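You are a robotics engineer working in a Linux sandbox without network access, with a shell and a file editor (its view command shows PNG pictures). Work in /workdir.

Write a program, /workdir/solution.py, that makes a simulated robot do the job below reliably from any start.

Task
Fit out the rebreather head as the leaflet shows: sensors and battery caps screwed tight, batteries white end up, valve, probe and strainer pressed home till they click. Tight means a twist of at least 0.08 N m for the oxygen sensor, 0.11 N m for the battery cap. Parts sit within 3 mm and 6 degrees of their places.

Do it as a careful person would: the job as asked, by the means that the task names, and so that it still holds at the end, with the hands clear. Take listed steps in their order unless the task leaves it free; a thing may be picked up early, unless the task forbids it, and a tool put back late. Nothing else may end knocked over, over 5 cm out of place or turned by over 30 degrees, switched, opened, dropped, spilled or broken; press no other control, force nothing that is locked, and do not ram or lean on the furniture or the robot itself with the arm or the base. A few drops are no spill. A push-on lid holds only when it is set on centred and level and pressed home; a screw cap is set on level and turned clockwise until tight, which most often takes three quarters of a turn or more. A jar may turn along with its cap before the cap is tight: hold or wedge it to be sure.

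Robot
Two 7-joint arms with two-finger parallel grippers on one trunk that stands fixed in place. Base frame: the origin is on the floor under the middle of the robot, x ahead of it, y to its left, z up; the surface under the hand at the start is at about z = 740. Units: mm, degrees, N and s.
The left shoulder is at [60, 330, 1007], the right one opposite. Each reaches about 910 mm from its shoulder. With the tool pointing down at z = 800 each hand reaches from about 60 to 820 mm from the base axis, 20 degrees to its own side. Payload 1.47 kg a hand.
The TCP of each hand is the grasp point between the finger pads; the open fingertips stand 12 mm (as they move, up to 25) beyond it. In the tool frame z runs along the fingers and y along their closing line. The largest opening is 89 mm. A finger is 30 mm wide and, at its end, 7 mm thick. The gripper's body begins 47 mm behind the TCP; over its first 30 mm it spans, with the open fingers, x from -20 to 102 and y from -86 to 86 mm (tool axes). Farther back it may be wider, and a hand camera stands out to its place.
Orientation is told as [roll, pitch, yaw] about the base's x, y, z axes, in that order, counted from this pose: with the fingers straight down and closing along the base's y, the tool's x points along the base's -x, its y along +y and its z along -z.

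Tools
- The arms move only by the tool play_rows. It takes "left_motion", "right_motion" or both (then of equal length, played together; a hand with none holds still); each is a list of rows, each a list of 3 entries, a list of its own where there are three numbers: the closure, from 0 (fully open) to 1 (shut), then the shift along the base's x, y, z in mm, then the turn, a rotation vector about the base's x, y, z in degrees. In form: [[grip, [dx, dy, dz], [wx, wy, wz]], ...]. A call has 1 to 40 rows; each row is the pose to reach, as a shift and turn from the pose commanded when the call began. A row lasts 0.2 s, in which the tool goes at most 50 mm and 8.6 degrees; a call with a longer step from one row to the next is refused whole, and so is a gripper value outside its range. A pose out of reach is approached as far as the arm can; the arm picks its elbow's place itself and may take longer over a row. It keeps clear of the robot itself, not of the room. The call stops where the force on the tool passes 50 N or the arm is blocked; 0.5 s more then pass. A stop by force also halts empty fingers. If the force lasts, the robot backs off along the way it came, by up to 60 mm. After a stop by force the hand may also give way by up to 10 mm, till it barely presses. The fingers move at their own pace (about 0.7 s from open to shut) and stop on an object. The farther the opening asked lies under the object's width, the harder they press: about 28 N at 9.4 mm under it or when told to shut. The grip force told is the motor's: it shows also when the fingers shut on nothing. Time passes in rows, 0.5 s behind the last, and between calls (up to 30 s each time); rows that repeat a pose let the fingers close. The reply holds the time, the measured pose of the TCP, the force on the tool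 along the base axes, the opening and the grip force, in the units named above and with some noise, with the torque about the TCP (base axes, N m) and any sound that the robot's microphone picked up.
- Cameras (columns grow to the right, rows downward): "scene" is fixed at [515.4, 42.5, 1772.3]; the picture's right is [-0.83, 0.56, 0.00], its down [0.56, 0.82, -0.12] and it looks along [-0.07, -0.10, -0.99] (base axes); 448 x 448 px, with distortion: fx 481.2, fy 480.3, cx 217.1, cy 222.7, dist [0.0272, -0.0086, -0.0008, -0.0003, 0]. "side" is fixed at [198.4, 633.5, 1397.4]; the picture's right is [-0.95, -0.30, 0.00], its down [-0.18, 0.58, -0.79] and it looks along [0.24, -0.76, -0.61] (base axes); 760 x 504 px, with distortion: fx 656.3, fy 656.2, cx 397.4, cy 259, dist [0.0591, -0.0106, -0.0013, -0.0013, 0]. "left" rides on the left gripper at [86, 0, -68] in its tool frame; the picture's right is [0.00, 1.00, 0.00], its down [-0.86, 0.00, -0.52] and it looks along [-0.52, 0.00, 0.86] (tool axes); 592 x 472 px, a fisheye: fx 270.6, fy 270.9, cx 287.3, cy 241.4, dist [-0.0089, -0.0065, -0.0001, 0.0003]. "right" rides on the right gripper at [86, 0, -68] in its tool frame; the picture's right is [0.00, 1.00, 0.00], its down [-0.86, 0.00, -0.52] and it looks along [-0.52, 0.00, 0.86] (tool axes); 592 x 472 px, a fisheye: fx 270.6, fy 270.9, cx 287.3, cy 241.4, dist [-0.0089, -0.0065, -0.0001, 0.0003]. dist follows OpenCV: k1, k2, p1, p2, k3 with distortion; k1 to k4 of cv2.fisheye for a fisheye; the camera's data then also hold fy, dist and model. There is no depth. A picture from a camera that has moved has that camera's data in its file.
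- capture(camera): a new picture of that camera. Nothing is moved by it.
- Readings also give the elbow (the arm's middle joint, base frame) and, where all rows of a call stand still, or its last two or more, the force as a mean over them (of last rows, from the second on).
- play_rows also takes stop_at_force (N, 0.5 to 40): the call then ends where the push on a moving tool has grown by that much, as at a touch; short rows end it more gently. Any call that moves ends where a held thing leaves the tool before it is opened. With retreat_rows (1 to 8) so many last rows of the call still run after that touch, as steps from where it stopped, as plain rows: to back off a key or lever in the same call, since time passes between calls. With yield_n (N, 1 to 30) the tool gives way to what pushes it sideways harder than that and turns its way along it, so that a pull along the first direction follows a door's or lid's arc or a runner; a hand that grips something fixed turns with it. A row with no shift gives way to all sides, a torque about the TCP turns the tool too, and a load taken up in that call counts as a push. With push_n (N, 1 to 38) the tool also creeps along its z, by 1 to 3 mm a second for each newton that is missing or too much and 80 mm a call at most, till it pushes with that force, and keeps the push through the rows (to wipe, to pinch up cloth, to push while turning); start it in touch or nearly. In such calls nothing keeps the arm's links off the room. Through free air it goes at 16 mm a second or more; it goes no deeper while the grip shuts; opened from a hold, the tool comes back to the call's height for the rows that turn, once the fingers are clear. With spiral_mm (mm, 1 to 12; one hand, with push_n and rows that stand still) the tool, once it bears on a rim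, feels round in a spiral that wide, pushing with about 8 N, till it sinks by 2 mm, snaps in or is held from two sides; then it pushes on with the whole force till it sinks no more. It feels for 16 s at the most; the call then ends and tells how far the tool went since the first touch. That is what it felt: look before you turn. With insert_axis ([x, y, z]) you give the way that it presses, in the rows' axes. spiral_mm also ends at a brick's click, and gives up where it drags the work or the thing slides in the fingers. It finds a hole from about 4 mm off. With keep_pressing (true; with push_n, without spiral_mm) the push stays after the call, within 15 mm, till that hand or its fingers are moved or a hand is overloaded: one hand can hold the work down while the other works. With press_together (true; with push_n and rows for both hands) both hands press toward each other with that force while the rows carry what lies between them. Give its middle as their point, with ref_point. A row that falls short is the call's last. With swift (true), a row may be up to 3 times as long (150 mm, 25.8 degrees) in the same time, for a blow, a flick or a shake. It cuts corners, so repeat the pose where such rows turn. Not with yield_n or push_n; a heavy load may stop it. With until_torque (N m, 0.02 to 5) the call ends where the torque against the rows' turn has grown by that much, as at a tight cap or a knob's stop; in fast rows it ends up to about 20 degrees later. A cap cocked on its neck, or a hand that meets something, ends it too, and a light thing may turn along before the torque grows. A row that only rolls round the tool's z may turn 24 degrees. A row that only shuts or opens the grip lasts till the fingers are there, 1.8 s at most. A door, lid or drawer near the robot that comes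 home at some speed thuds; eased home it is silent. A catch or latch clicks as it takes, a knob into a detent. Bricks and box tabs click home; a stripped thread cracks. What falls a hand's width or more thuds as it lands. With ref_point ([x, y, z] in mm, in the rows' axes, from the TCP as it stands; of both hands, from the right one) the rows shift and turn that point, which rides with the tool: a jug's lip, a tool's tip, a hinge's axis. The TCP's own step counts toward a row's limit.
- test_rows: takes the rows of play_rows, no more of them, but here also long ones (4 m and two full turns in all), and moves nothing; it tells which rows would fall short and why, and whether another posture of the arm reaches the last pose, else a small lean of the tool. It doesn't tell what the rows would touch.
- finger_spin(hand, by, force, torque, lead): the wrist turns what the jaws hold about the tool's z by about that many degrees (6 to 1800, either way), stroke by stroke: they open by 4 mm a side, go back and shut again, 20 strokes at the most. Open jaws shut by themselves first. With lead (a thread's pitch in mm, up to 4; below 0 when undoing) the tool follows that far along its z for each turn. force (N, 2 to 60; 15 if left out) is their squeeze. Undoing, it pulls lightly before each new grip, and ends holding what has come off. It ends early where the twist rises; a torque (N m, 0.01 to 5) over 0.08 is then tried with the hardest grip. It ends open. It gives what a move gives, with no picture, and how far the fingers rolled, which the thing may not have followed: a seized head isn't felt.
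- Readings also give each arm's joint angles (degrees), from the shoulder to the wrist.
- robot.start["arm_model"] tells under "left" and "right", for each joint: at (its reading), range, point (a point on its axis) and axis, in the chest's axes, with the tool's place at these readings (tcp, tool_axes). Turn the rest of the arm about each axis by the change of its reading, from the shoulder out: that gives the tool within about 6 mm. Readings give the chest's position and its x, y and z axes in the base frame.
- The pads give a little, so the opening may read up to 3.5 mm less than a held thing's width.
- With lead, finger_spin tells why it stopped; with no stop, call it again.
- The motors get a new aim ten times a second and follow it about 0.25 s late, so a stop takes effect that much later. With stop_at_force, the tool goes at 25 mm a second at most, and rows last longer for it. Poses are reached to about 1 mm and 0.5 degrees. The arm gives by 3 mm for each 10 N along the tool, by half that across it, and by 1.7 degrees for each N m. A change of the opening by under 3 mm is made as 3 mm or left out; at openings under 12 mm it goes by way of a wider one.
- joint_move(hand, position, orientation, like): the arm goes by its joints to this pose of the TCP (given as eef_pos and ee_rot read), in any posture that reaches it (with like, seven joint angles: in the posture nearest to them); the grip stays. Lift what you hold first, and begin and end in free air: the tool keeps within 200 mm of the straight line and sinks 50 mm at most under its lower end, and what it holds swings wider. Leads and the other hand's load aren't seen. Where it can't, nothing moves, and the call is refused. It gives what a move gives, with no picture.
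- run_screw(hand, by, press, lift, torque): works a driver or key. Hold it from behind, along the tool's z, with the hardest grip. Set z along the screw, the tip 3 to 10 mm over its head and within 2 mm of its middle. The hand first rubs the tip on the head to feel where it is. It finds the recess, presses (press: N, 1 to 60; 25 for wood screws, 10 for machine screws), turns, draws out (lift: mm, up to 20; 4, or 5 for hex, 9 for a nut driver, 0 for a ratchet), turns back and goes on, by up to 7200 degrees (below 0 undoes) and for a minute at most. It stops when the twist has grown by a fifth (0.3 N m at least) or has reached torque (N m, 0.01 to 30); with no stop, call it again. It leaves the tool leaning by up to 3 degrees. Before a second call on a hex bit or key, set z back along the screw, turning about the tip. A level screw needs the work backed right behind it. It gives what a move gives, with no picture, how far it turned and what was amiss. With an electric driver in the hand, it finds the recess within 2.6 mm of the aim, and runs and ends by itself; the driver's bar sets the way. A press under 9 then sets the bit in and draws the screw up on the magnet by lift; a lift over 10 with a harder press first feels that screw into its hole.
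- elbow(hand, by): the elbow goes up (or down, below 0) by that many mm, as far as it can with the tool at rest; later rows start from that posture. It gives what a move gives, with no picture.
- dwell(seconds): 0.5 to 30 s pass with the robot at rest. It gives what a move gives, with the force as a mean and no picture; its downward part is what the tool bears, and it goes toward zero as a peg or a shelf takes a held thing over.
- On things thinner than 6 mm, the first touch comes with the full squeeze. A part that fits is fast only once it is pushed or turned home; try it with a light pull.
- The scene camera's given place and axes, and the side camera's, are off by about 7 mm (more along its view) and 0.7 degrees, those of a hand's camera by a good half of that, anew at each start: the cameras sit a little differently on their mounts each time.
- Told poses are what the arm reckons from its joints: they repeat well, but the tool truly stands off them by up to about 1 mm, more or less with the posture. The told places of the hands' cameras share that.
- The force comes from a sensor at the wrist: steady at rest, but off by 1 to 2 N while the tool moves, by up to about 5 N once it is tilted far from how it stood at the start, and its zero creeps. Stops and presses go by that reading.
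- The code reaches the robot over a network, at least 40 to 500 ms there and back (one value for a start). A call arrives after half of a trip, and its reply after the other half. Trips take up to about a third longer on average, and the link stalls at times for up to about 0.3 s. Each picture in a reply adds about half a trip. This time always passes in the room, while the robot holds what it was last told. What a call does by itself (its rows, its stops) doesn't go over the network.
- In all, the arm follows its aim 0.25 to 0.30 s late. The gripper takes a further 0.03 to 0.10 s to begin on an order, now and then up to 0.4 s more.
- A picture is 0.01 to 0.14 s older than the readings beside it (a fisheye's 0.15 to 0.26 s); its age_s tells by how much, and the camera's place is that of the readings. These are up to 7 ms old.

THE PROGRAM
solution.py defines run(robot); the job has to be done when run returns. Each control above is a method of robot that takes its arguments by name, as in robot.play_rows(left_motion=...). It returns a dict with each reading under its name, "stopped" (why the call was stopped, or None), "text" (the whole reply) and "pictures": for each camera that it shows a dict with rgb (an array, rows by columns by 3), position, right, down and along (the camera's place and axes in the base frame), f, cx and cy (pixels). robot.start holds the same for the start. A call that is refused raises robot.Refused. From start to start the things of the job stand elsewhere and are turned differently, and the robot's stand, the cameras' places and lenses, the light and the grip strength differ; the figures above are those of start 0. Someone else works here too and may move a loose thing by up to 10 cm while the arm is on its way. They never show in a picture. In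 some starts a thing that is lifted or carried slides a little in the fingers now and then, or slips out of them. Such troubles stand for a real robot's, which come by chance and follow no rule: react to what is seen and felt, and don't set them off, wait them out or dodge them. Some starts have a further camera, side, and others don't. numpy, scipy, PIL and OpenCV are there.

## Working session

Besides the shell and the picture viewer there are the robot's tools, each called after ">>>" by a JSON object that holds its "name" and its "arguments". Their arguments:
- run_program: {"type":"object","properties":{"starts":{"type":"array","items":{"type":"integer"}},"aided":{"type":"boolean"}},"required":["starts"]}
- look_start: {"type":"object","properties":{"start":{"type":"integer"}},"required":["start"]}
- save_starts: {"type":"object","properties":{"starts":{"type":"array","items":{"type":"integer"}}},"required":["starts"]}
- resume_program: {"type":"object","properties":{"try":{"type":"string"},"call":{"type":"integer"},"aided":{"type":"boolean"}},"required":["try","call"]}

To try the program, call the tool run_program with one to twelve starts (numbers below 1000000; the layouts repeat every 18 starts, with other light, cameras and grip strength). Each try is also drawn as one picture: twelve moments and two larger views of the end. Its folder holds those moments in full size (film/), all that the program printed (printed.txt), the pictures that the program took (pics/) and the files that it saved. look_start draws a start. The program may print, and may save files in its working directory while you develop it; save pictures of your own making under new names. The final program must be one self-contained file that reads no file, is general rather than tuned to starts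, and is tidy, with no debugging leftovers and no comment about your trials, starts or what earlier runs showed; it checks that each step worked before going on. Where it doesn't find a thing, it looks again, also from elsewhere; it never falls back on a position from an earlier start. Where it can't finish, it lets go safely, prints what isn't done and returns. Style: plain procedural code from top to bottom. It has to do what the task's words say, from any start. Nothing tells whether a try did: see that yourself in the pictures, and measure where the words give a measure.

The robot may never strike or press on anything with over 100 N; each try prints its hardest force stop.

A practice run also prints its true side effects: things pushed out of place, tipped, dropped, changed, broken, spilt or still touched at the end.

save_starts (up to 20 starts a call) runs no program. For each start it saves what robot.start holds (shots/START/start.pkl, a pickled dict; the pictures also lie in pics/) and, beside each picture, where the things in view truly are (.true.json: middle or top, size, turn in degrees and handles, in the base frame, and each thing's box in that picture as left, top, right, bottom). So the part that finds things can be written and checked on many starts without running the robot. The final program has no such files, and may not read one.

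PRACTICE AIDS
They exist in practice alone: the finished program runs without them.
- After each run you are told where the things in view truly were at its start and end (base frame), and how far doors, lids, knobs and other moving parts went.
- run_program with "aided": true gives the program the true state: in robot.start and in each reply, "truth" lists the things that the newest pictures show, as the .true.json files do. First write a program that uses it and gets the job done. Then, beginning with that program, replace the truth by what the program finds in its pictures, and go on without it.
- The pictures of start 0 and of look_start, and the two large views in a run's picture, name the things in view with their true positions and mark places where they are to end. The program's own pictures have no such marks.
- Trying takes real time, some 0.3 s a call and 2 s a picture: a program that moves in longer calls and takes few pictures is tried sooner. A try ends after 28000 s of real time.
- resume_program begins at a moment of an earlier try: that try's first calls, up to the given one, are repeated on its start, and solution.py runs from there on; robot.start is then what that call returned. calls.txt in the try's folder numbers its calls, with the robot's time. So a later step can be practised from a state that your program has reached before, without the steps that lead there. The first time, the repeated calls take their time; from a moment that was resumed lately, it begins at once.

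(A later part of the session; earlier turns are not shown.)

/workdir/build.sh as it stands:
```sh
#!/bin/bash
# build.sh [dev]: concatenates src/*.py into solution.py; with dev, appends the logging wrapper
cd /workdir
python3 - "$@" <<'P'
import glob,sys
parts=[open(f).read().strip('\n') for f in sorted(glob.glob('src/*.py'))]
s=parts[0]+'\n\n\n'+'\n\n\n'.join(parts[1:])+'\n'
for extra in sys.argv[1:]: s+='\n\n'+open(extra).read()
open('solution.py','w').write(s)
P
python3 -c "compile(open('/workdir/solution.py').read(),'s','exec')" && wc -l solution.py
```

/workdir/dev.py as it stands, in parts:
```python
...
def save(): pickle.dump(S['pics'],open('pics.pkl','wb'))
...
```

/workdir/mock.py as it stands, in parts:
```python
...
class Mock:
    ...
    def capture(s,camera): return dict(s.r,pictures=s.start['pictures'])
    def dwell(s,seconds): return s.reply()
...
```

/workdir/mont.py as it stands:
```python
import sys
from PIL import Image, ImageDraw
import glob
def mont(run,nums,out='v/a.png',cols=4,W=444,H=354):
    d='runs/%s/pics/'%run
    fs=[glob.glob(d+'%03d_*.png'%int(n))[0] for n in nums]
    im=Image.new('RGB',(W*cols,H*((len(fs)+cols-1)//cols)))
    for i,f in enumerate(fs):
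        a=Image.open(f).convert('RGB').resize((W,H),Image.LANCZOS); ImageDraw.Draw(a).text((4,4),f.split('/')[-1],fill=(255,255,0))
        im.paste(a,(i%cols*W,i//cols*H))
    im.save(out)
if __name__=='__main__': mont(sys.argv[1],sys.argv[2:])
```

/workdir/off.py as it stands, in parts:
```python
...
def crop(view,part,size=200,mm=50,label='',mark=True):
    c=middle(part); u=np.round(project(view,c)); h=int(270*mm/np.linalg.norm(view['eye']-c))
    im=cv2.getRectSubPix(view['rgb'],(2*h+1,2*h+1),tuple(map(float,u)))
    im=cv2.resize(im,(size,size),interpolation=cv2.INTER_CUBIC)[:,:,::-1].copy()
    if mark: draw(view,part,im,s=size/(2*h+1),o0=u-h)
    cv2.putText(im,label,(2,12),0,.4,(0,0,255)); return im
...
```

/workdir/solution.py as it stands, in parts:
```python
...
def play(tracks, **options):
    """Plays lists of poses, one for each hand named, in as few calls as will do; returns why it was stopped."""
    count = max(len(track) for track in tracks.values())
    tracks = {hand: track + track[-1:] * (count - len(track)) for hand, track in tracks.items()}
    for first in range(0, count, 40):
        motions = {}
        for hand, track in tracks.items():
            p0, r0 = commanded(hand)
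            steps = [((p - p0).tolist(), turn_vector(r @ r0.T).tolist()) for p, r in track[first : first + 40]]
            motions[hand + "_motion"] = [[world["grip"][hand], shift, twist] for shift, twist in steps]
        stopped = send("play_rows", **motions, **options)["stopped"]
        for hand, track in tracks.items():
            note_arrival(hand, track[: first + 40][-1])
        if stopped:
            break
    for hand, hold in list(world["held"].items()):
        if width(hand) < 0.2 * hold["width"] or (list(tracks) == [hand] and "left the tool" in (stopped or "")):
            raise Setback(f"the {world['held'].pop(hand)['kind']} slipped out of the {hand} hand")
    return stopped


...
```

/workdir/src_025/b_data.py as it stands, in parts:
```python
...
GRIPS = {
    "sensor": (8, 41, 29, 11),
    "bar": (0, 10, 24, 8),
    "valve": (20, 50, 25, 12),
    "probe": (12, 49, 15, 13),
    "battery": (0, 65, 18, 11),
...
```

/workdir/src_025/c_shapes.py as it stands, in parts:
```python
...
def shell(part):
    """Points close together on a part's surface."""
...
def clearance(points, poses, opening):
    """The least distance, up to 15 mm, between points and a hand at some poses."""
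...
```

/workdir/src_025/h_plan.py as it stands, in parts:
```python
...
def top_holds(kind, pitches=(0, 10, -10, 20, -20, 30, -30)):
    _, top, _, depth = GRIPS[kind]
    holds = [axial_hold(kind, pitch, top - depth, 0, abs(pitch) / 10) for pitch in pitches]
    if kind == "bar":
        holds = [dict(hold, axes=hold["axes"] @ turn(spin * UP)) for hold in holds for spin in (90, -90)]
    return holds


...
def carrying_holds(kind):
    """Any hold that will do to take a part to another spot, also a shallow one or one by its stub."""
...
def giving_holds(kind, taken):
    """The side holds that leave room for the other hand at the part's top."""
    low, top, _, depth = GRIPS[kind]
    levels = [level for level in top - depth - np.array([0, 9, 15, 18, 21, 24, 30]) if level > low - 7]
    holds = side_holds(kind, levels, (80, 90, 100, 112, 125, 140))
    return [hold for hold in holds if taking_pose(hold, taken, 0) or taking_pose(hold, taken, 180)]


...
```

```bash
cd /workdir && python mont.py 027_start499988 377 379 389 392 399 401 415 418 && sed -n 328,349p runs/027_start499988/calls.txt | sed 's/play_rows/p/;s/ s / /' | tr '\n' ';'; sed -n '1349,1383p;1438,1472p;1705,1738p;1772,1794p' solution.py
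```

```text
328 952.7 p;329 954.6 p;330 956.5 p;331 956.7 capture;332 959.4 p;333 1023.3 finger_spin;334 1044.3 finger_spin;335 1046.2 p;336 1046.4 capture;337 1054.1 p;338 1058.4 p;339 1058.6 capture;340 1062.4 p;341 1062.5 capture;342 1066.9 p;343 1069.8 p;344 1070.8 p;345 1072.2 p;346 1073.5 p;347 1077.9 p;348 1079.8 p;349 1083.3 p;def side_holds(kind, levels, pitches):
    """Holds across a part in which its axis runs far enough behind the fingertips not to be squeezed out."""
    low, top, span, _ = GRIPS[kind]
    holds, deepest = [], min(span / 2 - 2.5, 10)
    for level, pitch, over in itertools.product(levels, pitches, marks(0, deepest, 2.5)):
        between_pads = np.clip([level - 10, level + 10], low + 2, top - 2) - level
        bite = over + max(between_pads * np.cos(np.radians(pitch)))
        if bite > 4:
            cost = abs(level - (low + top) / 2) / 10 + abs(pitch - 90) / 40
            cost = cost + max(7 - bite, 0) / 2 + (deepest - over) / 20
            holds += [axial_hold(kind, sign * pitch, level, over, cost + 0.3 * (sign > 0)) for sign in (-1, 1)]
    return holds


def end_holds(kind):
    """Holds from end to end; those by a corner of the pads are a last resort."""
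    holds, span = [], height(kind)
    for sign, over, aside in itertools.product((-1, 1), (1.5, 3, 5, 7), (-10, -6, 0, 6, 10)):
        position = np.array([aside, -sign * span / 2, fingertip(span) - over])
        cost = 4 + (abs(aside) - over) / 5 + 6 * (over < 3 or abs(aside) > 6)
        holds.append(dict(kind=kind, position=position, axes=frame(sign * LEFT, -UP), width=span, cost=cost))
    return holds


def carrying_holds(kind):
    """Any hold that will do to take a part to another spot, also a shallow one or one by its stub."""
    holds, levels = top_holds(kind), np.linspace(*GRIPS[kind][:2], 5)
    if kind == "bar":
        return holds
    holds += side_holds(kind, levels, (50, 60, 70, 80, 90, 105, 120))
    holds += [axial_hold(kind, pitch, level, 2, 10) for pitch in (-90, 90) for level in levels]
    for pitch, over in itertools.product((-90, 90), (4, 6)) if kind in STUBS else ():
        holds.append(dict(axial_hold(kind, pitch, STUBS[kind][0], over, 5 - over / 5), width=STUBS[kind][1]))
    return holds + (end_holds(kind) if height(kind) < 70 else [])

def cheapest(hand, part, holds, points, gaps, rise=None):
    """The cheapest way to have a part in one of some holds, with room for the hand among points.

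    The hand comes along its own axis or, with a rise, from so much higher. Returns the cost, the
    hold, the tool's pose and the gap by which the fingers are open.
    """
    best = (np.inf, None, None, None)
    if not holds:
        return best
    spins = np.zeros(1) if part["kind"] == "bar" else np.arange(0, 360, 10)
    positions, axes = (np.concatenate(column) for column in zip(*[tool_pose(part, hold, spins) for hold in holds]))
    holds = [hold for hold in holds for _ in spins]
    starts = positions + rise * UP if rise else backed_off((positions, axes), APPROACH)[0]
    costs = np.maximum(arm_cost(hand, positions, axes), arm_cost(hand, starts, axes)) + [hold["cost"] for hold in holds]
    corners = np.array([(15, hold["width"] / 2 + 10, fingertip(hold["width"])) for hold in holds])
    tips = placed(corners[:, None] * grid((-1, 1), (-1, 1), [1]), positions, axes)
    costs[(tips[..., 2] - ground(tips)).min(axis=1) < 1] = np.inf
    for i in np.argsort(costs)[:900]:
        if costs[i] >= best[0]:
            break
        poses = [(positions[i] + share * (starts[i] - positions[i]), axes[i]) for share in (0, 0.4, 0.8)]
        shut = clearance(points, poses[:1], holds[i]["width"]) + 1
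        for gap in gaps if shut > 1.5 else ():
            room = min(shut, clearance(points, poses, holds[i]["width"] + gap))
            cost = costs[i] + max(4.5 - room, 0) * 1.5 + (gaps[0] - gap) / 4
            if room > 1.5 and cost < best[0]:
                best = (cost, holds[i], poses[0], gap)
            if room > 4.5:
                break
    return best


def best_grasp(hand, part, holds):
    return cheapest(hand, part, holds, obstacles(middle(part), part), (16, 12, 8))

def clear_views(views, part):
    points = placed(skin(part["kind"])[0], part["position"], part["axes"])
    return [view for view in views if visible(view, points, bodies_beside(part)).mean() > 0.75]


def look_around(hand, part, pose):
    """Views of a part from the way to a grasp and from other sides, until enough of them show it."""
    stance, views = backed_off(pose, APPROACH), []
    needed = 3 if part["kind"] in ("cap", "strainer") and abs(part["axes"][2, 2]) < 0.7 else 2
    for roll in (90, 0, 180, -90):
        axes = turn(-np.sign(arm_strain(hand, *pose)[1]) * roll * UP) @ frame(-UP, stance[1][:, 0])
        goal = hover(hand, *eased(hand, middle(part) + 60 * UP, axes)) if roll else stance
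        if len(clear_views(views, part)) < needed and arm_cost(hand, *goal) < np.inf:
            travel({hand: goal})
            views.append(look(hand))
    return views


def inspect(hand, part, pose):
    """Looks at a part from close by and corrects its pose and those of its neighbours."""
    kind, views = part["kind"], look_around(hand, part, pose)
    for near in [p for p in world["loose"] if p is not part and length(middle(p) - middle(part)) < 90]:
        if len(clear_views(views, near)) > 1:
            seen = refine(near, clear_views(views, near), bodies_beside(near))
            near.update(seen if merit(seen) > 1.45 else {})
    views, bodies = clear_views(views, part) or views, bodies_beside(part)
    seen = refine(part, views, bodies)
    rival = best_fit(rough_poses(views, kind, middle(part), height(kind) / 2), views, bodies)
    if rival is not None and likelihood(rival) > likelihood(seen) + 0.15:
        seen = refine(rival, views, bodies)
    if not plausible(seen):
        raise Setback(f"the {kind} is not where it was")
    part.update(end_for_end(seen) if wrong_way_round(seen, views) else seen)

def make_way(hand):
    """Takes the other hand out of this one's way."""
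    if not arrived(other(hand), rest_pose(other(hand))):
        travel({other(hand): rest_pose(other(hand))})


def close_on(hand, hold, pose):
    """Feels its way to a pose and shuts the fingers on a part."""
    start = tool(hand)
    stopped = move(hand, *pose, step=5, rest=1, stop_at_force=5)
    if not (stopped and length(tool(hand)[0] - pose[0]) > 2.5):
        opening = width(hand)
        set_opening(hand, 0)
        if -4.2 < width(hand) - hold["width"] < 2.5:
            world["held"][hand] = in_frame(in_base(hold, *pose), *tool(hand))
            world["held"][hand]["position"][1] = hold["position"][1]
            return
        set_opening(hand, opening)
    world["failed"].append((hand, *pose))
    move(hand, *start)
    raise Setback(f"the {hand} hand missed the {hold['kind']}")
```

View /workdir/v/a.png

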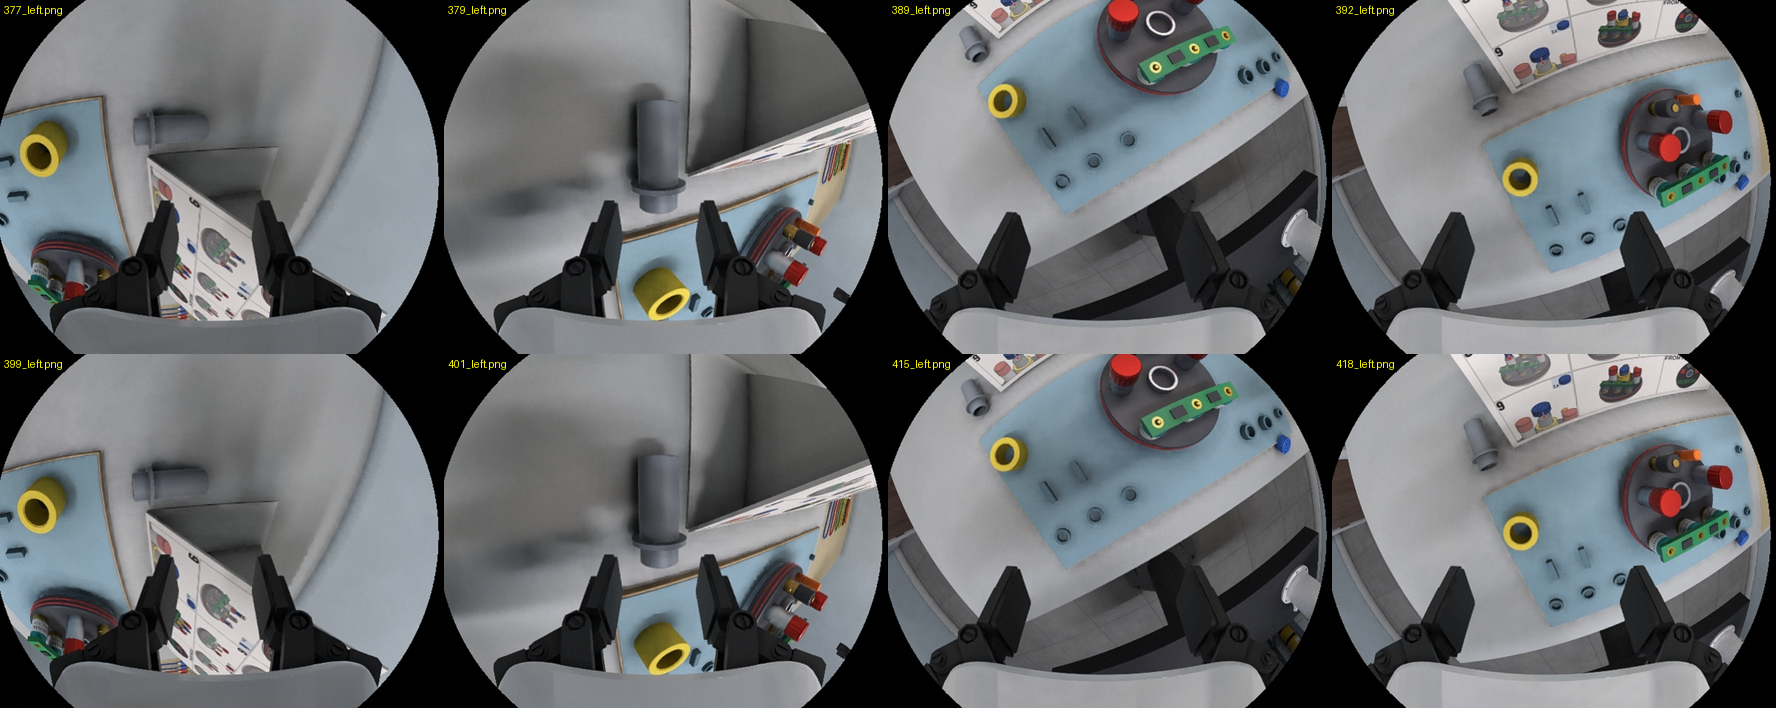

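```bash
cd /workdir && ./build.sh devwrap.py && tail -3 solution.py
```

```text
2182 solution.py
    except Exception:
        traceback.print_exc(file=_LOG); _LOG.flush(); print(traceback.format_exc()[-400:])
    log("END", world["fitted"], "rss", __import__("resource").getrusage(0).ru_maxrss // 1024)
```

>>> {"name": "run_program", "arguments": {"starts": [499988,499992,499993], "aided": true}}

```text
start 499988: the program ran to its end; ended at 1233 s after 432 calls; force stops 0; side effects: none; picture: runs/028_start499988/film.png
truly, at the start (base frame, mm): sensor contact bar middle [590.0, 65.0, 769.0], turned -90.0 degrees; battery middle [432.0, -263.0, 749.0], turned -85.0 degrees; battery middle [562.0, -289.0, 783.0], turned 21.0 degrees; centre tube middle [819.0, 112.0, 758.0], turned -92.0 degrees; water trap sleeve middle [674.0, 108.0, 769.0], turned 75.0 degrees; oxygen sensor middle [506.0, 146.0, 765.0], turned 119.0 degrees; oxygen sensor middle [485.0, 53.0, 766.0], turned -23.0 degrees; oxygen sensor middle [487.0, -55.0, 766.0], turned -73.0 degrees; battery cap middle [577.0, -344.0, 765.0], turned -77.0 degrees; battery cap middle [678.0, -289.0, 765.0], turned -147.0 degrees; solenoid valve middle [559.0, -393.0, 764.0], turned -82.0 degrees; temperature probe middle [513.0, -215.0, 758.0], turned 60.0 degrees; strainer cap middle [459.0, -350.0, 757.0], turned -32.0 degrees; rebreather head middle [630.0, -130.0, 797.0], turned -90.0 degrees; rebreather job board middle [605.0, -130.0, 754.0], turned -90.0 degrees
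truly, at the end (base frame, mm): sensor contact bar middle [589.0, -130.0, 839.0], turned -90.0 degrees; battery middle [658.0, -184.0, 823.0], turned 22.0 degrees; battery middle [658.0, -76.0, 823.0], turned 32.0 degrees; centre tube middle [642.0, -130.0, 831.0], turned -125.0 degrees; water trap sleeve middle [643.0, -130.0, 829.0], turned 125.0 degrees; oxygen sensor middle [588.0, -186.0, 819.0], turned 110.0 degrees; oxygen sensor middle [588.0, -130.0, 819.0], turned 103.0 degrees; oxygen sensor middle [588.0, -74.0, 819.0], turned 135.0 degrees; battery cap middle [658.0, -184.0, 847.0], turned -62.0 degrees; battery cap middle [658.0, -76.0, 847.0], turned -139.0 degrees; solenoid valve middle [696.0, -108.0, 819.0], turned -111.0 degrees; temperature probe middle [696.0, -154.0, 817.0], turned 98.0 degrees; strainer cap middle [642.0, -130.0, 867.0], turned 7.0 degrees
strainer (the strainer is upside down in the right hand)
The head is fitted out.

start 499992: the program ran to its end; ended at 1311 s after 414 calls; force stops 0; side effects: none; picture: runs/028_start499992/film.png
truly, at the start (base frame, mm): sensor contact bar middle [590.0, 65.0, 769.0], turned -90.0 degrees; battery middle [548.0, -443.0, 749.0], turned 0.0 degrees; battery middle [568.0, -314.0, 783.0], turned 54.0 degrees; centre tube middle [726.0, 237.0, 758.0], turned 160.0 degrees; water trap sleeve middle [710.0, 27.0, 769.0], turned 173.0 degrees; oxygen sensor middle [480.0, 151.0, 765.0], turned 23.0 degrees; oxygen sensor middle [474.0, 43.0, 766.0], turned -40.0 degrees; oxygen sensor middle [635.0, -3.0, 766.0], turned -104.0 degrees; battery cap middle [735.0, -399.0, 765.0], turned -112.0 degrees; battery cap middle [468.0, -300.0, 765.0], turned 55.0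 degrees; solenoid valve middle [618.0, -370.0, 764.0], turned -134.0 degrees; temperature probe middle [496.0, -92.0, 758.0], turned 25.0 degrees; strainer cap middle [700.0, -276.0, 759.0], turned -55.0 degrees; rebreather head middle [630.0, -130.0, 797.0], turned -90.0 degrees; rebreather job board middle [605.0, -130.0, 754.0], turned -90.0 degrees
truly, at the end (base frame, mm): sensor contact bar middle [588.0, -130.0, 839.0], turned -90.0 degrees; battery middle [657.0, -184.0, 823.0], turned -142.0 degrees; battery middle [658.0, -76.0, 823.0], turned 73.0 degrees; centre tube middle [641.0, -130.0, 831.0], turned 94.0 degrees; water trap sleeve middle [642.0, -131.0, 829.0], turned -127.0 degrees; oxygen sensor middle [588.0, -74.0, 819.0], turned 133.0 degrees; oxygen sensor middle [588.0, -186.0, 819.0], turned 95.0 degrees; oxygen sensor middle [588.0, -130.0, 819.0], turned 135.0 degrees; battery cap middle [658.0, -76.0, 847.0], turned -85.0 degrees; battery cap middle [658.0, -184.0, 847.0], turned 65.0 degrees; solenoid valve middle [696.0, -108.0, 819.0], turned -120.0 degrees; temperature probe middle [696.0, -154.0, 816.0], turned 97.0 degrees; strainer cap middle [641.0, -130.0, 867.0], turned -37.0 degrees
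sleeve (the right hand missed the sleeve)
The head is fitted out.

start 499993: the program ran to its end; ended at 1262 s after 436 calls; force stops 0; side effects: none; picture: runs/028_start499993/film.png
truly, at the start (base frame, mm): sensor contact bar middle [640.0, 165.0, 769.0], turned -90.0 degrees; battery middle [528.0, -236.0, 783.0], turned 69.0 degrees; battery middle [721.0, -252.0, 783.0], turned -17.0 degrees; centre tube middle [706.0, 195.0, 791.0], turned 134.0 degrees; water trap sleeve middle [720.0, 125.0, 769.0], turned 90.0 degrees; oxygen sensor middle [780.0, 224.0, 766.0], turned 0.0 degrees; oxygen sensor middle [521.0, 225.0, 765.0], turned -52.0 degrees; oxygen sensor middle [486.0, -75.0, 755.0], turned -150.0 degrees; battery cap middle [716.0, -151.0, 765.0], turned -84.0 degrees; battery cap middle [672.0, -264.0, 765.0], turned 147.0 degrees; solenoid valve middle [626.0, -167.0, 763.0], turned 69.0 degrees; temperature probe middle [768.0, -285.0, 759.0], turned 79.0 degrees; strainer cap middle [599.0, -239.0, 759.0], turned 70.0 degrees; rebreather head middle [680.0, -30.0, 797.0], turned -90.0 degrees; rebreather job board middle [655.0, -30.0, 754.0], turned -90.0 degrees
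truly, at the end (base frame, mm): sensor contact bar middle [638.0, -30.0, 839.0], turned -90.0 degrees; battery middle [707.0, 23.0, 823.0], turned 92.0 degrees; battery middle [708.0, -84.0, 823.0], turned 0.0 degrees; centre tube middle [691.0, -30.0, 831.0], turned 113.0 degrees; water trap sleeve middle [692.0, -31.0, 829.0], turned 52.0 degrees; oxygen sensor middle [638.0, -86.0, 819.0], turned 146.0 degrees; oxygen sensor middle [638.0, 26.0, 819.0], turned -108.0 degrees; oxygen sensor middle [638.0, -30.0, 819.0], turned 59.0 degrees; battery cap middle [708.0, 24.0, 847.0], turned -87.0 degrees; battery cap middle [708.0, -84.0, 847.0], turned 156.0 degrees; solenoid valve middle [746.0, -8.0, 819.0], turned -140.0 degrees; temperature probe middle [746.0, -54.0, 817.0], turned -111.0 degrees; strainer cap middle [691.0, -30.0, 867.0], turned -141.0 degrees
left cap (the cap slipped out of the right hand)
The head is fitted out.
```

```bash
cd /workdir && cp sol_025.py solution.py; f=runs/028_start499988/log.txt; n=$(grep -n "> fill \['tube'\]" $f | head -1 | cut -d: -f1); sed -n "${n},$((n+24))p" $f | cut -c1-230; grep -m1 find_leaflet $f; echo; f=runs/028_start499992/log.txt; n=$(grep -n "missed the sleeve" $f | head -1 | cut -d: -f1); sed -n "$((n-14)),$((n))p" $f | cut -c1-230; sed -n '500,545p;599,664p' solution.py
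```

```text
1033.3  > fill ['tube']
1033.3   < plan 7.0 ('left', array([819.1, 113.1, 759.3]), 'hold p[ 0.   0.  86.7] pitch 0.0 roll 0.0 e-1.00')
1033.3   > pick ['left']
1039.6    . play_r r 13 {'swift': True} [369.5, -499.7, 997.3] [0.0, 0.1, 151.1] F [-0.6, -0.1, -0.1] w 45.2 ('J', [-11, -25, -15, 135, -7, 69, 6], array([364.,  -0.,  74.]))   
1043.8     . play_r l 16 {'swift': True} [819.0, 113.2, 911.8] [-19.0, 8.2, 96.7] F [-0.6, 0.5, 0.1] w 46.0 ('J', [4, 64, 33, 40, -33, 62, -56], array([641., -66.,  59.]))   
1043.8     look l #86
1047.7     . play_r l 15 {'swift': True} [804.9, 134.1, 819.4] [20.9, 16.2, -172.1] F [-0.3, 0.0, -0.1] w 46.0 ('J', [-5, 61, 29, 63, -13, 39, 19], array([610.,   3.,  42.]))   
1047.7     look l #87
1047.7    < inspect cpu 0.9 tube c[819.1 113.1 759. ] a[1.0, 0.0, -0.09] e0.90 c0.94 err [0.1 1.1 1. ] tilt 95.4/96
1052.0    . play_r l 12 {'swift': True} [806.6, 134.7, 818.6] [20.8, 15.3, -172.1] F [-0.5, 0.1, -0.3] w 46.0 ('J', [-5, 62, 30, 61, -14, 41, 19], array([614.,   3.,  44.]))   
1052.0    grasp hold p[-43.6   0.    4.6] pitch 112.0 roll 0.0 e-1.00 lean 25
1052.0    > close_on ['left']
1054.6     . play_r l 10 {'stop_at_force': 5} [819.3, 120.1, 777.8] [20.8, 15.2, -172.1] F [-0.3, 0.2, -0.3] w 46.0    
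1055.7     . play_r l 1  [819.6, 120.4, 778.7] [20.8, 15.3, -172.1] F [-0.6, 0.1, -0.2] w 29.6    
1057.2    . play_r l 3  [812.2, 127.5, 801.1] [20.9, 15.3, -172.1] F [-0.4, 0.5, -0.5] w 29.6  foot 45.7   
1057.2   > hand_over ['left']
1061.6    . play_r l 16 {'swift': True} [574.9, -219.0, 927.8] [0.0, 55.9, 90.0] F [-0.4, -1.0, -0.8] w 29.6 ('J', [-5, 67, 68, 85, -20, 23, -52], array([567., -99.,  43.]))   
1064.3    . play_r r 10 {'swift': True} [575.4, -320.2, 970.1] [-56.2, -0.4, 179.9] F [0.4, -1.8, 0.6] w 45.2 ('J', [-6, 22, -18, 100, 56, 91, -39], array([504.,  34.,  90.]))   
1064.3    look l #88
1064.3    look r #89
1064.3    < follow_side_hold cpu 0.3 ('hold p[-43.7   0.    4.9] pitch 112.1 roll 0.0 e-1.00', 'err [0.3 0.6 1.2] tilt 56.2/56')
1066.4    . play_r r 2  [575.1, -294.8, 954.4] [-56.1, 0.1, 180.0] F [0.2, -1.7, 0.2] w 45.2    
1066.4    grasp hold p[ 0.   0.  86.7] pitch 0.0 roll 0.0 e-1.00 lean 56
1066.4    > close_on ['right']
1068.7     . play_r r 8 {'stop_at_force': 5} [575.8, -270.3, 936.8] [-56.0, 0.0, 179.9] F [0.4, -1.3, 0.5] w 45.2    
  65.0   < find_leaflet cpu 3.2 [ 797.1 -135.4  740.     1.6]

1166.2   < plan 1.9 ('right', array([709.8,  27.1, 769. ]), None)
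1166.2   > pick ['right']
1173.7     . play_r r 14 {'swift': True} [709.5, 26.8, 916.8] [9.5, 0.5, -63.3] F [0.3, -0.1, -0.4] w 66.0 ('J', [26, 58, 8, 41, -7, 72, -86], array([641.,  88.,  73.]))   
1173.7     look r #91
1178.1     . play_r r 14 {'swift': True} [699.5, 21.2, 842.4] [-0.1, 9.8, -153.5] F [0.3, -0.2, -0.3] w 66.0 ('J', [32, 54, -5, 59, 4, 57, 1], array([616.,  -3.,  58.]))   
1178.1     look r #92
1178.1    < inspect cpu 0.9 sleeve c[709.7  26.9 769. ] a[0.0, 0.0, 1.0] e0.89 c0.94 err [-0.3 -0.1  0. ] tilt 0.0/0
1182.7    . play_r r 12 {'swift': True} [699.9, 20.4, 842.4] [0.0, 9.9, -148.1] F [0.1, -0.1, -0.2] w 66.0 ('J', [32, 54, -6, 60, 6, 57, -6], array([616.,   4.,  58.]))   
1182.7    grasp hold p[-4.3  0.  47.2] pitch 10.0 roll 0.0 e-1.00 lean 10
1182.7    > close_on ['right']
1185.7     . play_r r 10 {'stop_at_force': 5} [706.5, 24.8, 798.3] [0.0, 9.9, -148.1] F [0.2, -0.2, -0.3] w 66.0    
1187.4     . play_r r 1  [706.5, 24.7, 798.5] [0.0, 9.9, -148.1] F [0.3, -0.2, -0.4] w 0.0    
1189.1     . play_r r 1  [706.5, 24.7, 798.5] [0.0, 9.9, -148.1] F [0.2, -0.3, -0.4] w 66.0    
1190.4     . play_r r 2  [699.4, 20.1, 841.1] [0.0, 9.8, -148.1] F [0.0, 0.2, -0.5] w 66.0    
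1190.4    ! close_on the right hand missed the sleeve

def clicked():
    """Whether a part was heard to click home, and not to come out again."""
    return bool(world["sounds"]) and world["sounds"][-1] != "pop"


def send(control, **arguments):
    """Calls a control of the robot and keeps its readings."""
    try:
        world["reading"] = getattr(world["robot"], control)(**arguments)
    except world["robot"].Refused as refusal:
        raise Setback(f"{control} was refused: {refusal}")
    world["commanded"].pop(arguments.get("hand"), None)
    listen(world["reading"])
    return world["reading"]


def tool(hand):
    """Measured position and axes of a hand's TCP."""
    reading = world["reading"]
    axes = Rotation.from_euler("xyz", reading[hand + "_ee_rot"], degrees=True).as_matrix()
    return np.array(reading[hand + "_eef_pos"]), axes @ TOOL_DOWN


def commanded(hand):
    """The pose from which a hand's next rows count."""
    return world["commanded"].get(hand) or tool(hand)


def note_arrival(hand, pose):
    """The readings scatter about the commanded pose, so they correct it only in part unless it was missed."""
    position, axes = tool(hand)
    shift, twist = position - pose[0], turn_vector(axes @ pose[1].T)
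    share = 0.3 if length(shift) < 1.3 and length(twist) < 0.8 and not world["reading"]["stopped"] else 1
    world["commanded"][hand] = pose[0] + share * shift, turn(share * twist) @ pose[1]


def width(hand):
    return world["reading"][hand + "_gripper_width"]


def joints(hand):
    return np.array(world["reading"][hand + "_joint angles"])


def arm_strain(hand, position, axes):
def play(tracks, **options):
    """Plays lists of poses, one for each hand named, in as few calls as will do; returns why it was stopped."""
    count = max(len(track) for track in tracks.values())
    tracks = {hand: track + track[-1:] * (count - len(track)) for hand, track in tracks.items()}
    for first in range(0, count, 40):
        motions = {}
        for hand, track in tracks.items():
            p0, r0 = commanded(hand)
            steps = [((p - p0).tolist(), turn_vector(r @ r0.T).tolist()) for p, r in track[first : first + 40]]
            motions[hand + "_motion"] = [[world["grip"][hand], shift, twist] for shift, twist in steps]
        stopped = send("play_rows", **motions, **options)["stopped"]
        for hand, track in tracks.items():
            note_arrival(hand, track[: first + 40][-1])
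        if stopped:
            break
    for hand, hold in list(world["held"].items()):
        if width(hand) < 0.2 * hold["width"] or (list(tracks) == [hand] and "left the tool" in (stopped or "")):
            raise Setback(f"the {world['held'].pop(hand)['kind']} slipped out of the {hand} hand")
    return stopped


def move(hand, position, axes=None, step=25, rest=0, **options):
    """A straight move, with some rows at rest after it; returns why it was stopped."""
    start = commanded(hand)
    track = path(hand, start, (position, start[1] if axes is None else axes), step, 8.4)
    return play({hand: track + track[-1:] * rest}, **options)


def shift_by(hand, shift, **options):
    return move(hand, commanded(hand)[0] + shift, **options)


def stay(hand, rows, **options):
    return play({hand: [commanded(hand)] * rows}, **options)


def load(hand):
    """The force with which something bears a hand up."""
    return world["reading"][hand + "_contact_force"][2]


def press(hand, spot, force, depth):
    """From a touch, presses down in steps until a click, a force or a depth; returns the force reached.

    The arm gives way under the load, also outward, so its aim is moved to keep the TCP over a spot.
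    The load is taken off again at the end.
    """
    (aim, axes), zero, lowest = commanded(hand), load(hand), tool(hand)[0][2] - depth
    step = 2.5 * UP + 0.5 * radial(hand, spot)
    for _ in range(30):
        aim = aim - step - 0.8 * across(tool(hand)[0] - spot, UP)
        if move(hand, aim, axes, rest=2):
            return 0
        world["commanded"][hand], reached = (aim, axes), load(hand) - zero
        if clicked() or reached > force or tool(hand)[0][2] < lowest:
            break
    move(hand, tool(hand)[0], axes, step=5, rest=2)
    return reached


def set_opening(hand, opening, wait=True):
    """Sets the opening in mm, at once or along with the next move."""
    world["grip"][hand] = float(np.clip(1 - opening / FULL_OPENING, 0, 1))
    if wait:
        stay(hand, 1)
```

```bash
cd /workdir && cat > solution.py <<'E'
def run(robot):
    print("\n".join(l for l in robot.start["text"].split("\n") if not l.startswith(("right", "chest"))))
    robot.capture(camera="left")
    robot.capture(camera="scene")
    r = robot.dwell(seconds=1)
    print(r["left_gripper_width"], r["left_contact_force"], r["left_finger_force"])
E
```

```text
(no output)
```

>>> {"name": "resume_program", "arguments": {"try": "027_start499988", "call": 344}}

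```text
start 499988: the program ran to its end; ended at 1073 s after 3 calls; force stops 0; side effects: rb tube is still touched; picture: runs/029_start499988/film.png
truly, at the start (base frame, mm): sensor contact bar middle [590.0, 65.0, 769.0], turned -90.0 degrees; battery middle [432.0, -263.0, 749.0], turned -85.0 degrees; battery middle [562.0, -289.0, 783.0], turned 21.0 degrees; centre tube middle [819.0, 112.0, 758.0], turned -92.0 degrees; water trap sleeve middle [674.0, 108.0, 769.0], turned 75.0 degrees; oxygen sensor middle [506.0, 146.0, 765.0], turned 119.0 degrees; oxygen sensor middle [485.0, 53.0, 766.0], turned -23.0 degrees; oxygen sensor middle [487.0, -55.0, 766.0], turned -73.0 degrees; battery cap middle [577.0, -344.0, 765.0], turned -77.0 degrees; battery cap middle [678.0, -289.0, 765.0], turned -147.0 degrees; solenoid valve middle [559.0, -393.0, 764.0], turned -82.0 degrees; temperature probe middle [513.0, -215.0, 758.0], turned 60.0 degrees; strainer cap middle [459.0, -350.0, 757.0], turned -32.0 degrees; rebreather head middle [630.0, -130.0, 797.0], turned -90.0 degrees; rebreather job board middle [605.0, -130.0, 754.0], turned -90.0 degrees
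truly, at the end (base frame, mm): sensor contact bar middle [589.0, -129.0, 839.0], turned -90.0 degrees; battery middle [659.0, -184.0, 823.0], turned 21.0 degrees; battery middle [658.0, -76.0, 823.0], turned 31.0 degrees; centre tube middle [820.0, 112.0, 759.0], turned -91.0 degrees; water trap sleeve middle [674.0, 108.0, 769.0], turned 75.0 degrees; oxygen sensor middle [588.0, -186.0, 819.0], turned 112.0 degrees; oxygen sensor middle [588.0, -130.0, 819.0], turned 110.0 degrees; oxygen sensor middle [588.0, -74.0, 819.0], turned 132.0 degrees; battery cap middle [658.0, -184.0, 847.0], turned -68.0 degrees; battery cap middle [658.0, -76.0, 847.0], turned -128.0 degrees; solenoid valve middle [696.0, -108.0, 819.0], turned -112.0 degrees; temperature probe middle [696.0, -154.0, 817.0], turned 121.0 degrees; strainer cap middle [458.0, -350.0, 757.0], turned -32.0 degrees; rebreather head leaflet middle [896.0, -135.0, 873.0], turned -88.0 degrees; rebreather head middle [630.0, -130.0, 797.0], turned -90.0 degrees; rebreather job board middle [605.0, -130.0, 754.0], turned -90.0 degrees
time: 1070.8
left_eef_pos: [803.5, 123.6, 779.3]
left_ee_rot: [32.0, 20.3, -164.5]
left_contact_force: [-0.5, 0.2, -0.3]
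left_mean force: [-0.56, 0.22, -0.14]
left_ft_torque: [-0.02, -0.07, -0.02]
left_gripper_width: 40.6
left_finger_force: 27.9
left_joint angles: [-2.4, 59.9, 22.6, 74.6, 13.0, 18.6, 2.6]
left_elbow: [338.3, 320.9, 1112.1]
left joints allow a turn about the tool's z of: [220.0, -200.0]
40.6 [-0.4, 0.2, -0.2] 28.0
```

```bash
cd /workdir && cp sol_025.py solution.py && ls runs/029_start499988/pics; grep -n -A12 "^GRIPS" solution.py; grep -n -A4 '"tube": \[' solution.py | head -12; sed -n '429,493p;1331,1347p;1385,1436p' solution.py; python - <<'E'
from PIL import Image
import glob
f=sorted(glob.glob('/workdir/runs/029_start499988/pics/*_left.png'))[-1]
Image.open(f).resize((1184,944),Image.LANCZOS).crop((300,350,900,900)).save('/workdir/v/a.png')
E
```

```text
384_left.json
384_left.png
385_scene.json
385_scene.png
179:GRIPS = {
180-    "sensor": (8, 41, 29, 11),
181-    "bar": (0, 10, 24, 8),
182-    "valve": (20, 50, 25, 12),
183-    "probe": (12, 49, 15, 13),
184-    "battery": (0, 65, 18, 11),
185-    "cap": (0, 28, 33, 12),
186-    "tube": (20, 80, 30, 18),
187-    "sleeve": (0, 36, 50, 11),
188-    "strainer": (0, 17, 38, 11),
189-}
190-
191-# Where the fingers take a part by its thin end: the middle of the pads, and the width there.
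159:    "tube": [(0, 16, 15, "grey"), (16, 20, 21, "grey"), (20, 80, 15, "grey")],
160-}
161-BAR_HALF = np.array([12.0, 70.0, 5.0])
162-
163-# Radius of the opening in the foot and in the top.
def fingertip(opening):
    """How far the fingertips stand beyond the TCP."""
    return np.sqrt(55**2 - (opening / 2 - 8.95) ** 2) - 30


def hand_boxes(opening):
    """The hand as boxes in the tool frame: their low and their high corners."""
    half, tip = opening / 2, fingertip(opening)
    finger = [
        ((-15.5, half, tip - 10), (15.5, half + 7.5, tip)),
        ((-15.5, half, tip - 45), (15.5, half + 12.5, tip - 10)),
        ((-14, half, tip - 70), (14, half + 22, tip - 45)),
        ((-8, half, tip - 95), (8, 59 + 0.305 * opening, tip - 57)),
    ]
    mirrored = [((a[0], -b[1], a[2]), (b[0], -a[1], b[2])) for a, b in finger]
    body = [
        ((-29, -53, -100), (29, 53, -46)),
        ((-42, -56, -160), (42, 56, -97)),
        ((-66, -24, -122), (-29, 24, -76)),
        ((68, -19, -103), (112, 19, -61)),
        ((39, -12, -129), (84, 12, -81)),
        ((-54, -54, -290), (54, 54, -160)),
    ]
    boxes = np.array(finger + mirrored + body, float)
    return boxes[:, 0], boxes[:, 1]


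@functools.cache
def hand_shell(opening):
    return np.concatenate([box_shell(low, high, 5 if high[2] > -10 else 16) for low, high in zip(*hand_boxes(opening))])


def clearance(points, poses, opening):
    """The least distance, up to 15 mm, between points and a hand at some poses."""
    low, high = hand_boxes(opening)
    local = np.concatenate([(points - position) @ axes for position, axes in poses])
    local = local[(local[:, 2] < high[0, 2] + 15) & (abs(local[:, 1]) < high[3, 1] + 15) & (abs(local[:, 0]) < 127)]
    gaps = np.maximum(np.maximum(low - local[:, None], local[:, None] - high), 0)
    return np.sqrt(np.einsum("ijk,ijk->ij", gaps, gaps).min(initial=15**2))


def leaflet_shell():
    """Points on the leaflet and on the sides of its stand."""
    foot = grid([0], marks(-LEAFLET_HALF, LEAFLET_HALF, 10), [0])
    sheet = foot + marks(0, LEAFLET_LENGTH, 10)[:, None, None] * LEAFLET_SLOPE
    edges = grid(marks(0, 190, 10), (-LEAFLET_HALF, LEAFLET_HALF), marks(0, 260, 10))
    edges = edges[edges[:, 2] < edges[:, 0] * LEAFLET_SLOPE[2] / LEAFLET_SLOPE[0]]
    return standing(np.vstack([sheet.reshape(-1, 3), edges]), world["leaflet"]) - 3 * AHEAD


def obstacles(around, spare=None, radius=200):
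    """Points on everything near a spot, except on one part."""
    parts = world["loose"] + fitted_parts()
    clouds = [shell(part) for part in parts if spare is None or (part["position"] != spare["position"]).any()]
    clouds += [cylinder_shell(*section) + position for stack, position, _ in solids([]) for section in stack]
    for x, y, top, size in HOLDERS:
        clouds.append(standing(cylinder_shell(0, top, size) + [x, y, BOARD_HEIGHT], world["board"]))
    floor = np.vstack([grid(*[marks(-span, span, span / 11)] * 2, [0]) for span in (44, 130)]) + around
    floor[:, 2] = ground(floor) - 2
    points = np.concatenate(clouds + [floor, leaflet_shell()])
    return points[length((points - around)[:, :2]) < radius]


# Moving the arms

def axial_hold(kind, pitch, level, over, cost):
    """The part lies between the pads, its top pitched from the palm toward the camera.

    The point of its axis that is at a level over its foot lies so far behind the fingertips.
    """
    axes, span = turn(-pitch * LEFT) @ TOOL_DOWN, GRIPS[kind][2]
    position = (fingertip(span) - over) * UP - level * axes[:, 2]
    return dict(kind=kind, position=position, axes=axes, width=span, cost=cost)


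def top_holds(kind, pitches=(0, 10, -10, 20, -20, 30, -30)):
    _, top, _, depth = GRIPS[kind]
    holds = [axial_hold(kind, pitch, top - depth, 0, abs(pitch) / 10) for pitch in pitches]
    if kind == "bar":
        holds = [dict(hold, axes=hold["axes"] @ turn(spin * UP)) for hold in holds for spin in (90, -90)]
    return holds

def tool_pose(part, hold, spin=0.0):
    """Where the tool is when it has a part in a hold, for one or many spins about the part's axis."""
    axes = part["axes"] if part["kind"] == "bar" else frame(part["axes"][:, 2], UP + 0.001 * AHEAD)
    axes = axes @ turn(np.multiply.outer(spin, UP)) @ hold["axes"].T
    return part["position"] - axes @ hold["position"], axes


def backed_off(pose, distance):
    return pose[0] - distance * pose[1][..., 2], pose[1]


def taking_pose(given, taken, spin):
    """The pose, in the giver's tool frame, in which the other hand takes a part over; None if there is no room."""
    pose = tool_pose(dict(given, kind="bar", axes=frame(given["axes"][:, 2], LEFT)), taken, spin)
    giver, openings = hand_shell(given["width"]), taken["width"] + np.array([0, TAKING_GAP])
    return pose if all(clearance(giver, [pose, backed_off(pose, 25)], opening) > 1.8 for opening in openings) else None


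def deepest_taking(given, taken, spin):
    """The hold by the top that is as deep as the giver's fingers allow, and the pose for it."""
    for short in marks(0, 6, 1):
        hold = dict(taken, position=taken["position"] - short * taken["axes"][:, 2], cost=short / 2)
        pose = taking_pose(given, hold, spin)
        if pose:
            return hold, pose
    return None, None


def giving_holds(kind, taken):
    """The side holds that leave room for the other hand at the part's top."""
    low, top, _, depth = GRIPS[kind]
    levels = [level for level in top - depth - np.array([0, 9, 15, 18, 21, 24, 30]) if level > low - 7]
    holds = side_holds(kind, levels, (80, 90, 100, 112, 125, 140))
    return [hold for hold in holds if taking_pose(hold, taken, 0) or taking_pose(hold, taken, 180)]


def arm_cost(hand, positions, axes):
    """How awkward poses are for an arm; inf where it can't reach them."""
    stretch, twist, bend = arm_strain(hand, positions, axes)
    lean = angle(axes[..., 2], -UP)
    cost = np.maximum(stretch - 615, 0) / 12 + np.maximum(240 - stretch, 0) / 20 + np.maximum(abs(twist) - 110, 0) / 30
    cost = cost + abs(twist) / 400 + (lean / 30) ** 2 + np.maximum(45 - bend, 0) / 10
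    resting_arm = np.linspace(world["shoulder"][other(hand)], rest_pose(other(hand))[0], 8)
    apart = length(((positions - FLANGE * axes[..., 2])[..., None, :] - resting_arm)[..., :2]).min(axis=-1)
    failures = 0
    for failed_hand, position, failed_axes in world["failed"]:
        same = (length(positions - position) < 25) & (length(axes - failed_axes).max(axis=-1) < 0.35)
        failures = failures + same * (failed_hand == hand)
    cost = cost + np.maximum(240 - apart, 0) / 15 + 3 * failures
    beyond = (stretch > 649) | (abs(twist) > 165) | (bend < 25) | (lean > 75) | (apart < 190) | (failures > 1)
    return np.where(beyond, np.inf, cost)
```

View /workdir/v/a.png

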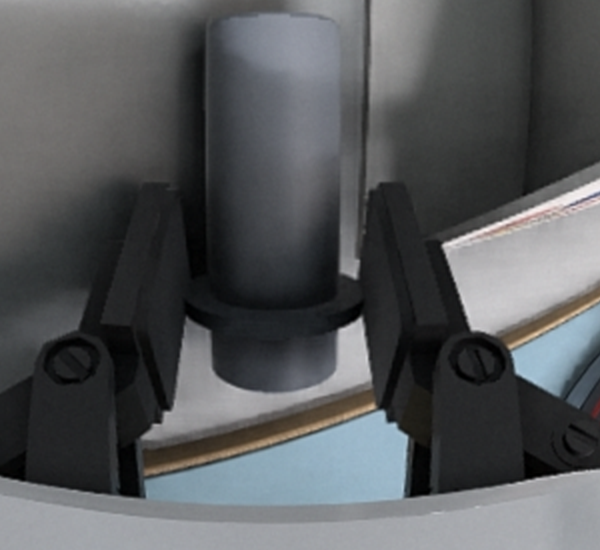

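```bash
cd /workdir; sed -n '138,160p;189,194p;300,321p;1474,1500p' solution.py; cat ed.py | head -30; cat > u64.py <<'E'
import sys
exec(open(sys.argv[1] if len(sys.argv)>1 else 'solution.py').read())
np.set_printoptions(suppress=True, precision=1, linewidth=200)
def own(hold):
    pts=shell(hold); pts=pts[abs(pts[:,1])>hold['width']/2+1.2]
    return clearance(pts,[(np.zeros(3),np.eye(3))],hold['width'])
def d(h):
    p=np.degrees(np.arctan2(h["axes"][0, 2], -h["axes"][2, 2])); lev=-h['position'][0]/h['axes'][0,2] if abs(h['axes'][0,2])>.01 else -1
    return (round(lev),round(p),h['width'])
for kind in GRIPS:
    if kind=='bar': continue
    sets={'top':top_holds(kind),'carry':carrying_holds(kind),'give':giving_holds(kind,top_holds(kind)[0])}
    for n,hs in sets.items():
        c=np.array([own(h) for h in hs])
        print(kind,n,len(hs),'touch',(c<0.3).sum(),'near',((c>=0.3)&(c<2)).sum(),sorted({d(h)[0] for h,x in zip(hs,c) if x<2}))
E
python u64.py
```

```text
    "left battery": ("battery", "left battery", 103, 51, 51),
    "right battery": ("battery", "right battery", 103, 51, 51),
    "left cap": ("cap", "left battery", 103, 96, 93),
    "right cap": ("cap", "right battery", 103, 96, 93),
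    "tube": ("tube", "tube", 67, 51, 51),
    "sleeve": ("sleeve", "tube", 131, 71, 71),
    "strainer": ("strainer", "tube", 131, 119, 119),
}
TORQUES = {"sensor": 0.17, "cap": 0.22}
THREAD_LEAD = 1.0
PRESSES = ("valve", "probe", "strainer")

# Round parts as stacks of cylinders from the foot up: from, to, radius, colour.
STACKS = {
    "sleeve": [(0, 36, 25, "yellow")],
    "cap": [(0, 28, 16.3, "red")],
    "probe": [(0, 12, 2.5, "steel"), (12, 49, 7.5, "orange")],
    "sensor": [(0, 8.3, 7.8, "white"), (8.3, 31, 14.6, "white"), (31, 41, 14.2, "teal"), (41, 52, 2.8, "brass")],
    "strainer": [(0, 17, 19, "blue")],
    "battery": [(0, 55, 9, "blue"), (55, 65, 9, "white")],
    "valve": [(0, 12, 5, "brass"), (12, 20, 10.4, "brass"), (20, 49.7, 12.3, "dark"), (49.7, 53, 4.6, "brass")],
    "tube": [(0, 16, 15, "grey"), (16, 20, 21, "grey"), (20, 80, 15, "grey")],
}
}

# Where the fingers take a part by its thin end: the middle of the pads, and the width there.
STUBS = {"sensor": (59.5, 5.4), "probe": (-5.5, 5), "valve": (-5.5, 10)}

# Ranges of hue, saturation and brightness in a picture that is balanced on the board.


@functools.cache
def cylinder_shell(low, high, radius):
    """Points close together on the wall and the top of a cylinder."""
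    rings = [(z, radius) for z in marks(low, high, 5)] + [(high, r) for r in np.arange(radius - 6, 0, -6)]
    return np.concatenate([r * heading(spread(0, 360, min(230 / r, 60))) + z * UP for z, r in rings])


def box_shell(low, high, step):
    points = grid(*(marks(a, b, step) for a, b in zip(low, high)))
    return points[(np.isclose(points, low) | np.isclose(points, high)).any(axis=1)]


def shell(part):
    """Points close together on a part's surface."""
    if part["kind"] == "bar":
        points = box_shell(-BAR_HALF, BAR_HALF, 4) + BAR_HALF[2] * UP
    else:
        points = np.concatenate([cylinder_shell(*section[:3]) for section in STACKS[part["kind"]]])
    return placed(points, part["position"], part["axes"])

def best_placing(hand, place, hold):
    rim, seat = PLACES[place][2:4]
    part = at_place(place, seat + 4)
    return cheapest(hand, part, [hold], obstacles(middle(part)), (RELEASE_GAP,), rim - seat + 4)


def ways_to(place):
    """The ways to bring a part to a place: a cost, the first hand, its holds, and the hold that is handed over to."""
    kind, ways = PLACES[place][0], []
    for hand in HANDS:
        holds = [dict(hold, cost=best_placing(hand, place, hold)[0]) for hold in top_holds(kind)]
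        holds = sorted([hold for hold in holds if hold["cost"] < np.inf], key=lambda hold: hold["cost"])
        ways.append((0, hand, holds, None))
        for taken in holds[:3] if kind != "bar" else ():
            ways.append((taken["cost"] + 3, other(hand), giving_holds(kind, taken), taken))
    return ways


def plan(parts, ways):
    """The cheapest of some ways for one of some parts: its whole cost, the part, and the rest of the way."""
    best = (np.inf,)
    for (cost, hand, holds, taken), part in itertools.product(sorted(ways, key=lambda way: way[0]), parts):
        cost += best_grasp(hand, part, holds)[0] if cost < best[0] else 0
        if cost < best[0]:
            best = (cost, part, hand, holds, taken)
    return best

def sub(f,a,b,new):
    s=open(f).read(); i=s.index(a); j=s.index(b,i) if b else len(s)
    open(f,'w').write(s[:i]+new+s[j:])
def rep(f,a,b):
    s=open(f).read(); assert s.count(a)==1,(f,a,s.count(a)); open(f,'w').write(s.replace(a,b))
A,B,C,D,E,F,G,H,I,J=['src/'+n+'.py' for n in 'a_base b_data c_shapes d_motion e_camera f_scene g_parts h_plan i_looking j_tasks'.split()]
sensor top 7 touch 0 near 0 []
sensor carry 331 touch 0 near 0 []
sensor give 126 touch 0 near 0 []
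valve top 7 touch 0 near 0 []
valve carry 327 touch 0 near 0 []
valve give 88 touch 0 near 0 []
probe top 7 touch 0 near 0 []
probe carry 191 touch 0 near 0 []
probe give 47 touch 0 near 0 []
battery top 7 touch 0 near 0 []
battery carry 249 touch 0 near 0 []
battery give 141 touch 0 near 0 []
cap top 7 touch 0 near 0 []
cap carry 323 touch 0 near 0 []
cap give 80 touch 0 near 0 []
tube top 7 touch 0 near 0 []
tube carry 293 touch 106 near 8 [20, 35]
tube give 224 touch 147 near 11 [32, 38, 41, 44, 47, 53]
sleeve top 7 touch 0 near 0 []
sleeve carry 327 touch 0 near 0 []
sleeve give 231 touch 0 near 0 []
strainer top 7 touch 0 near 0 []
strainer carry 309 touch 0 near 0 []
strainer give 60 touch 0 near 0 []
```

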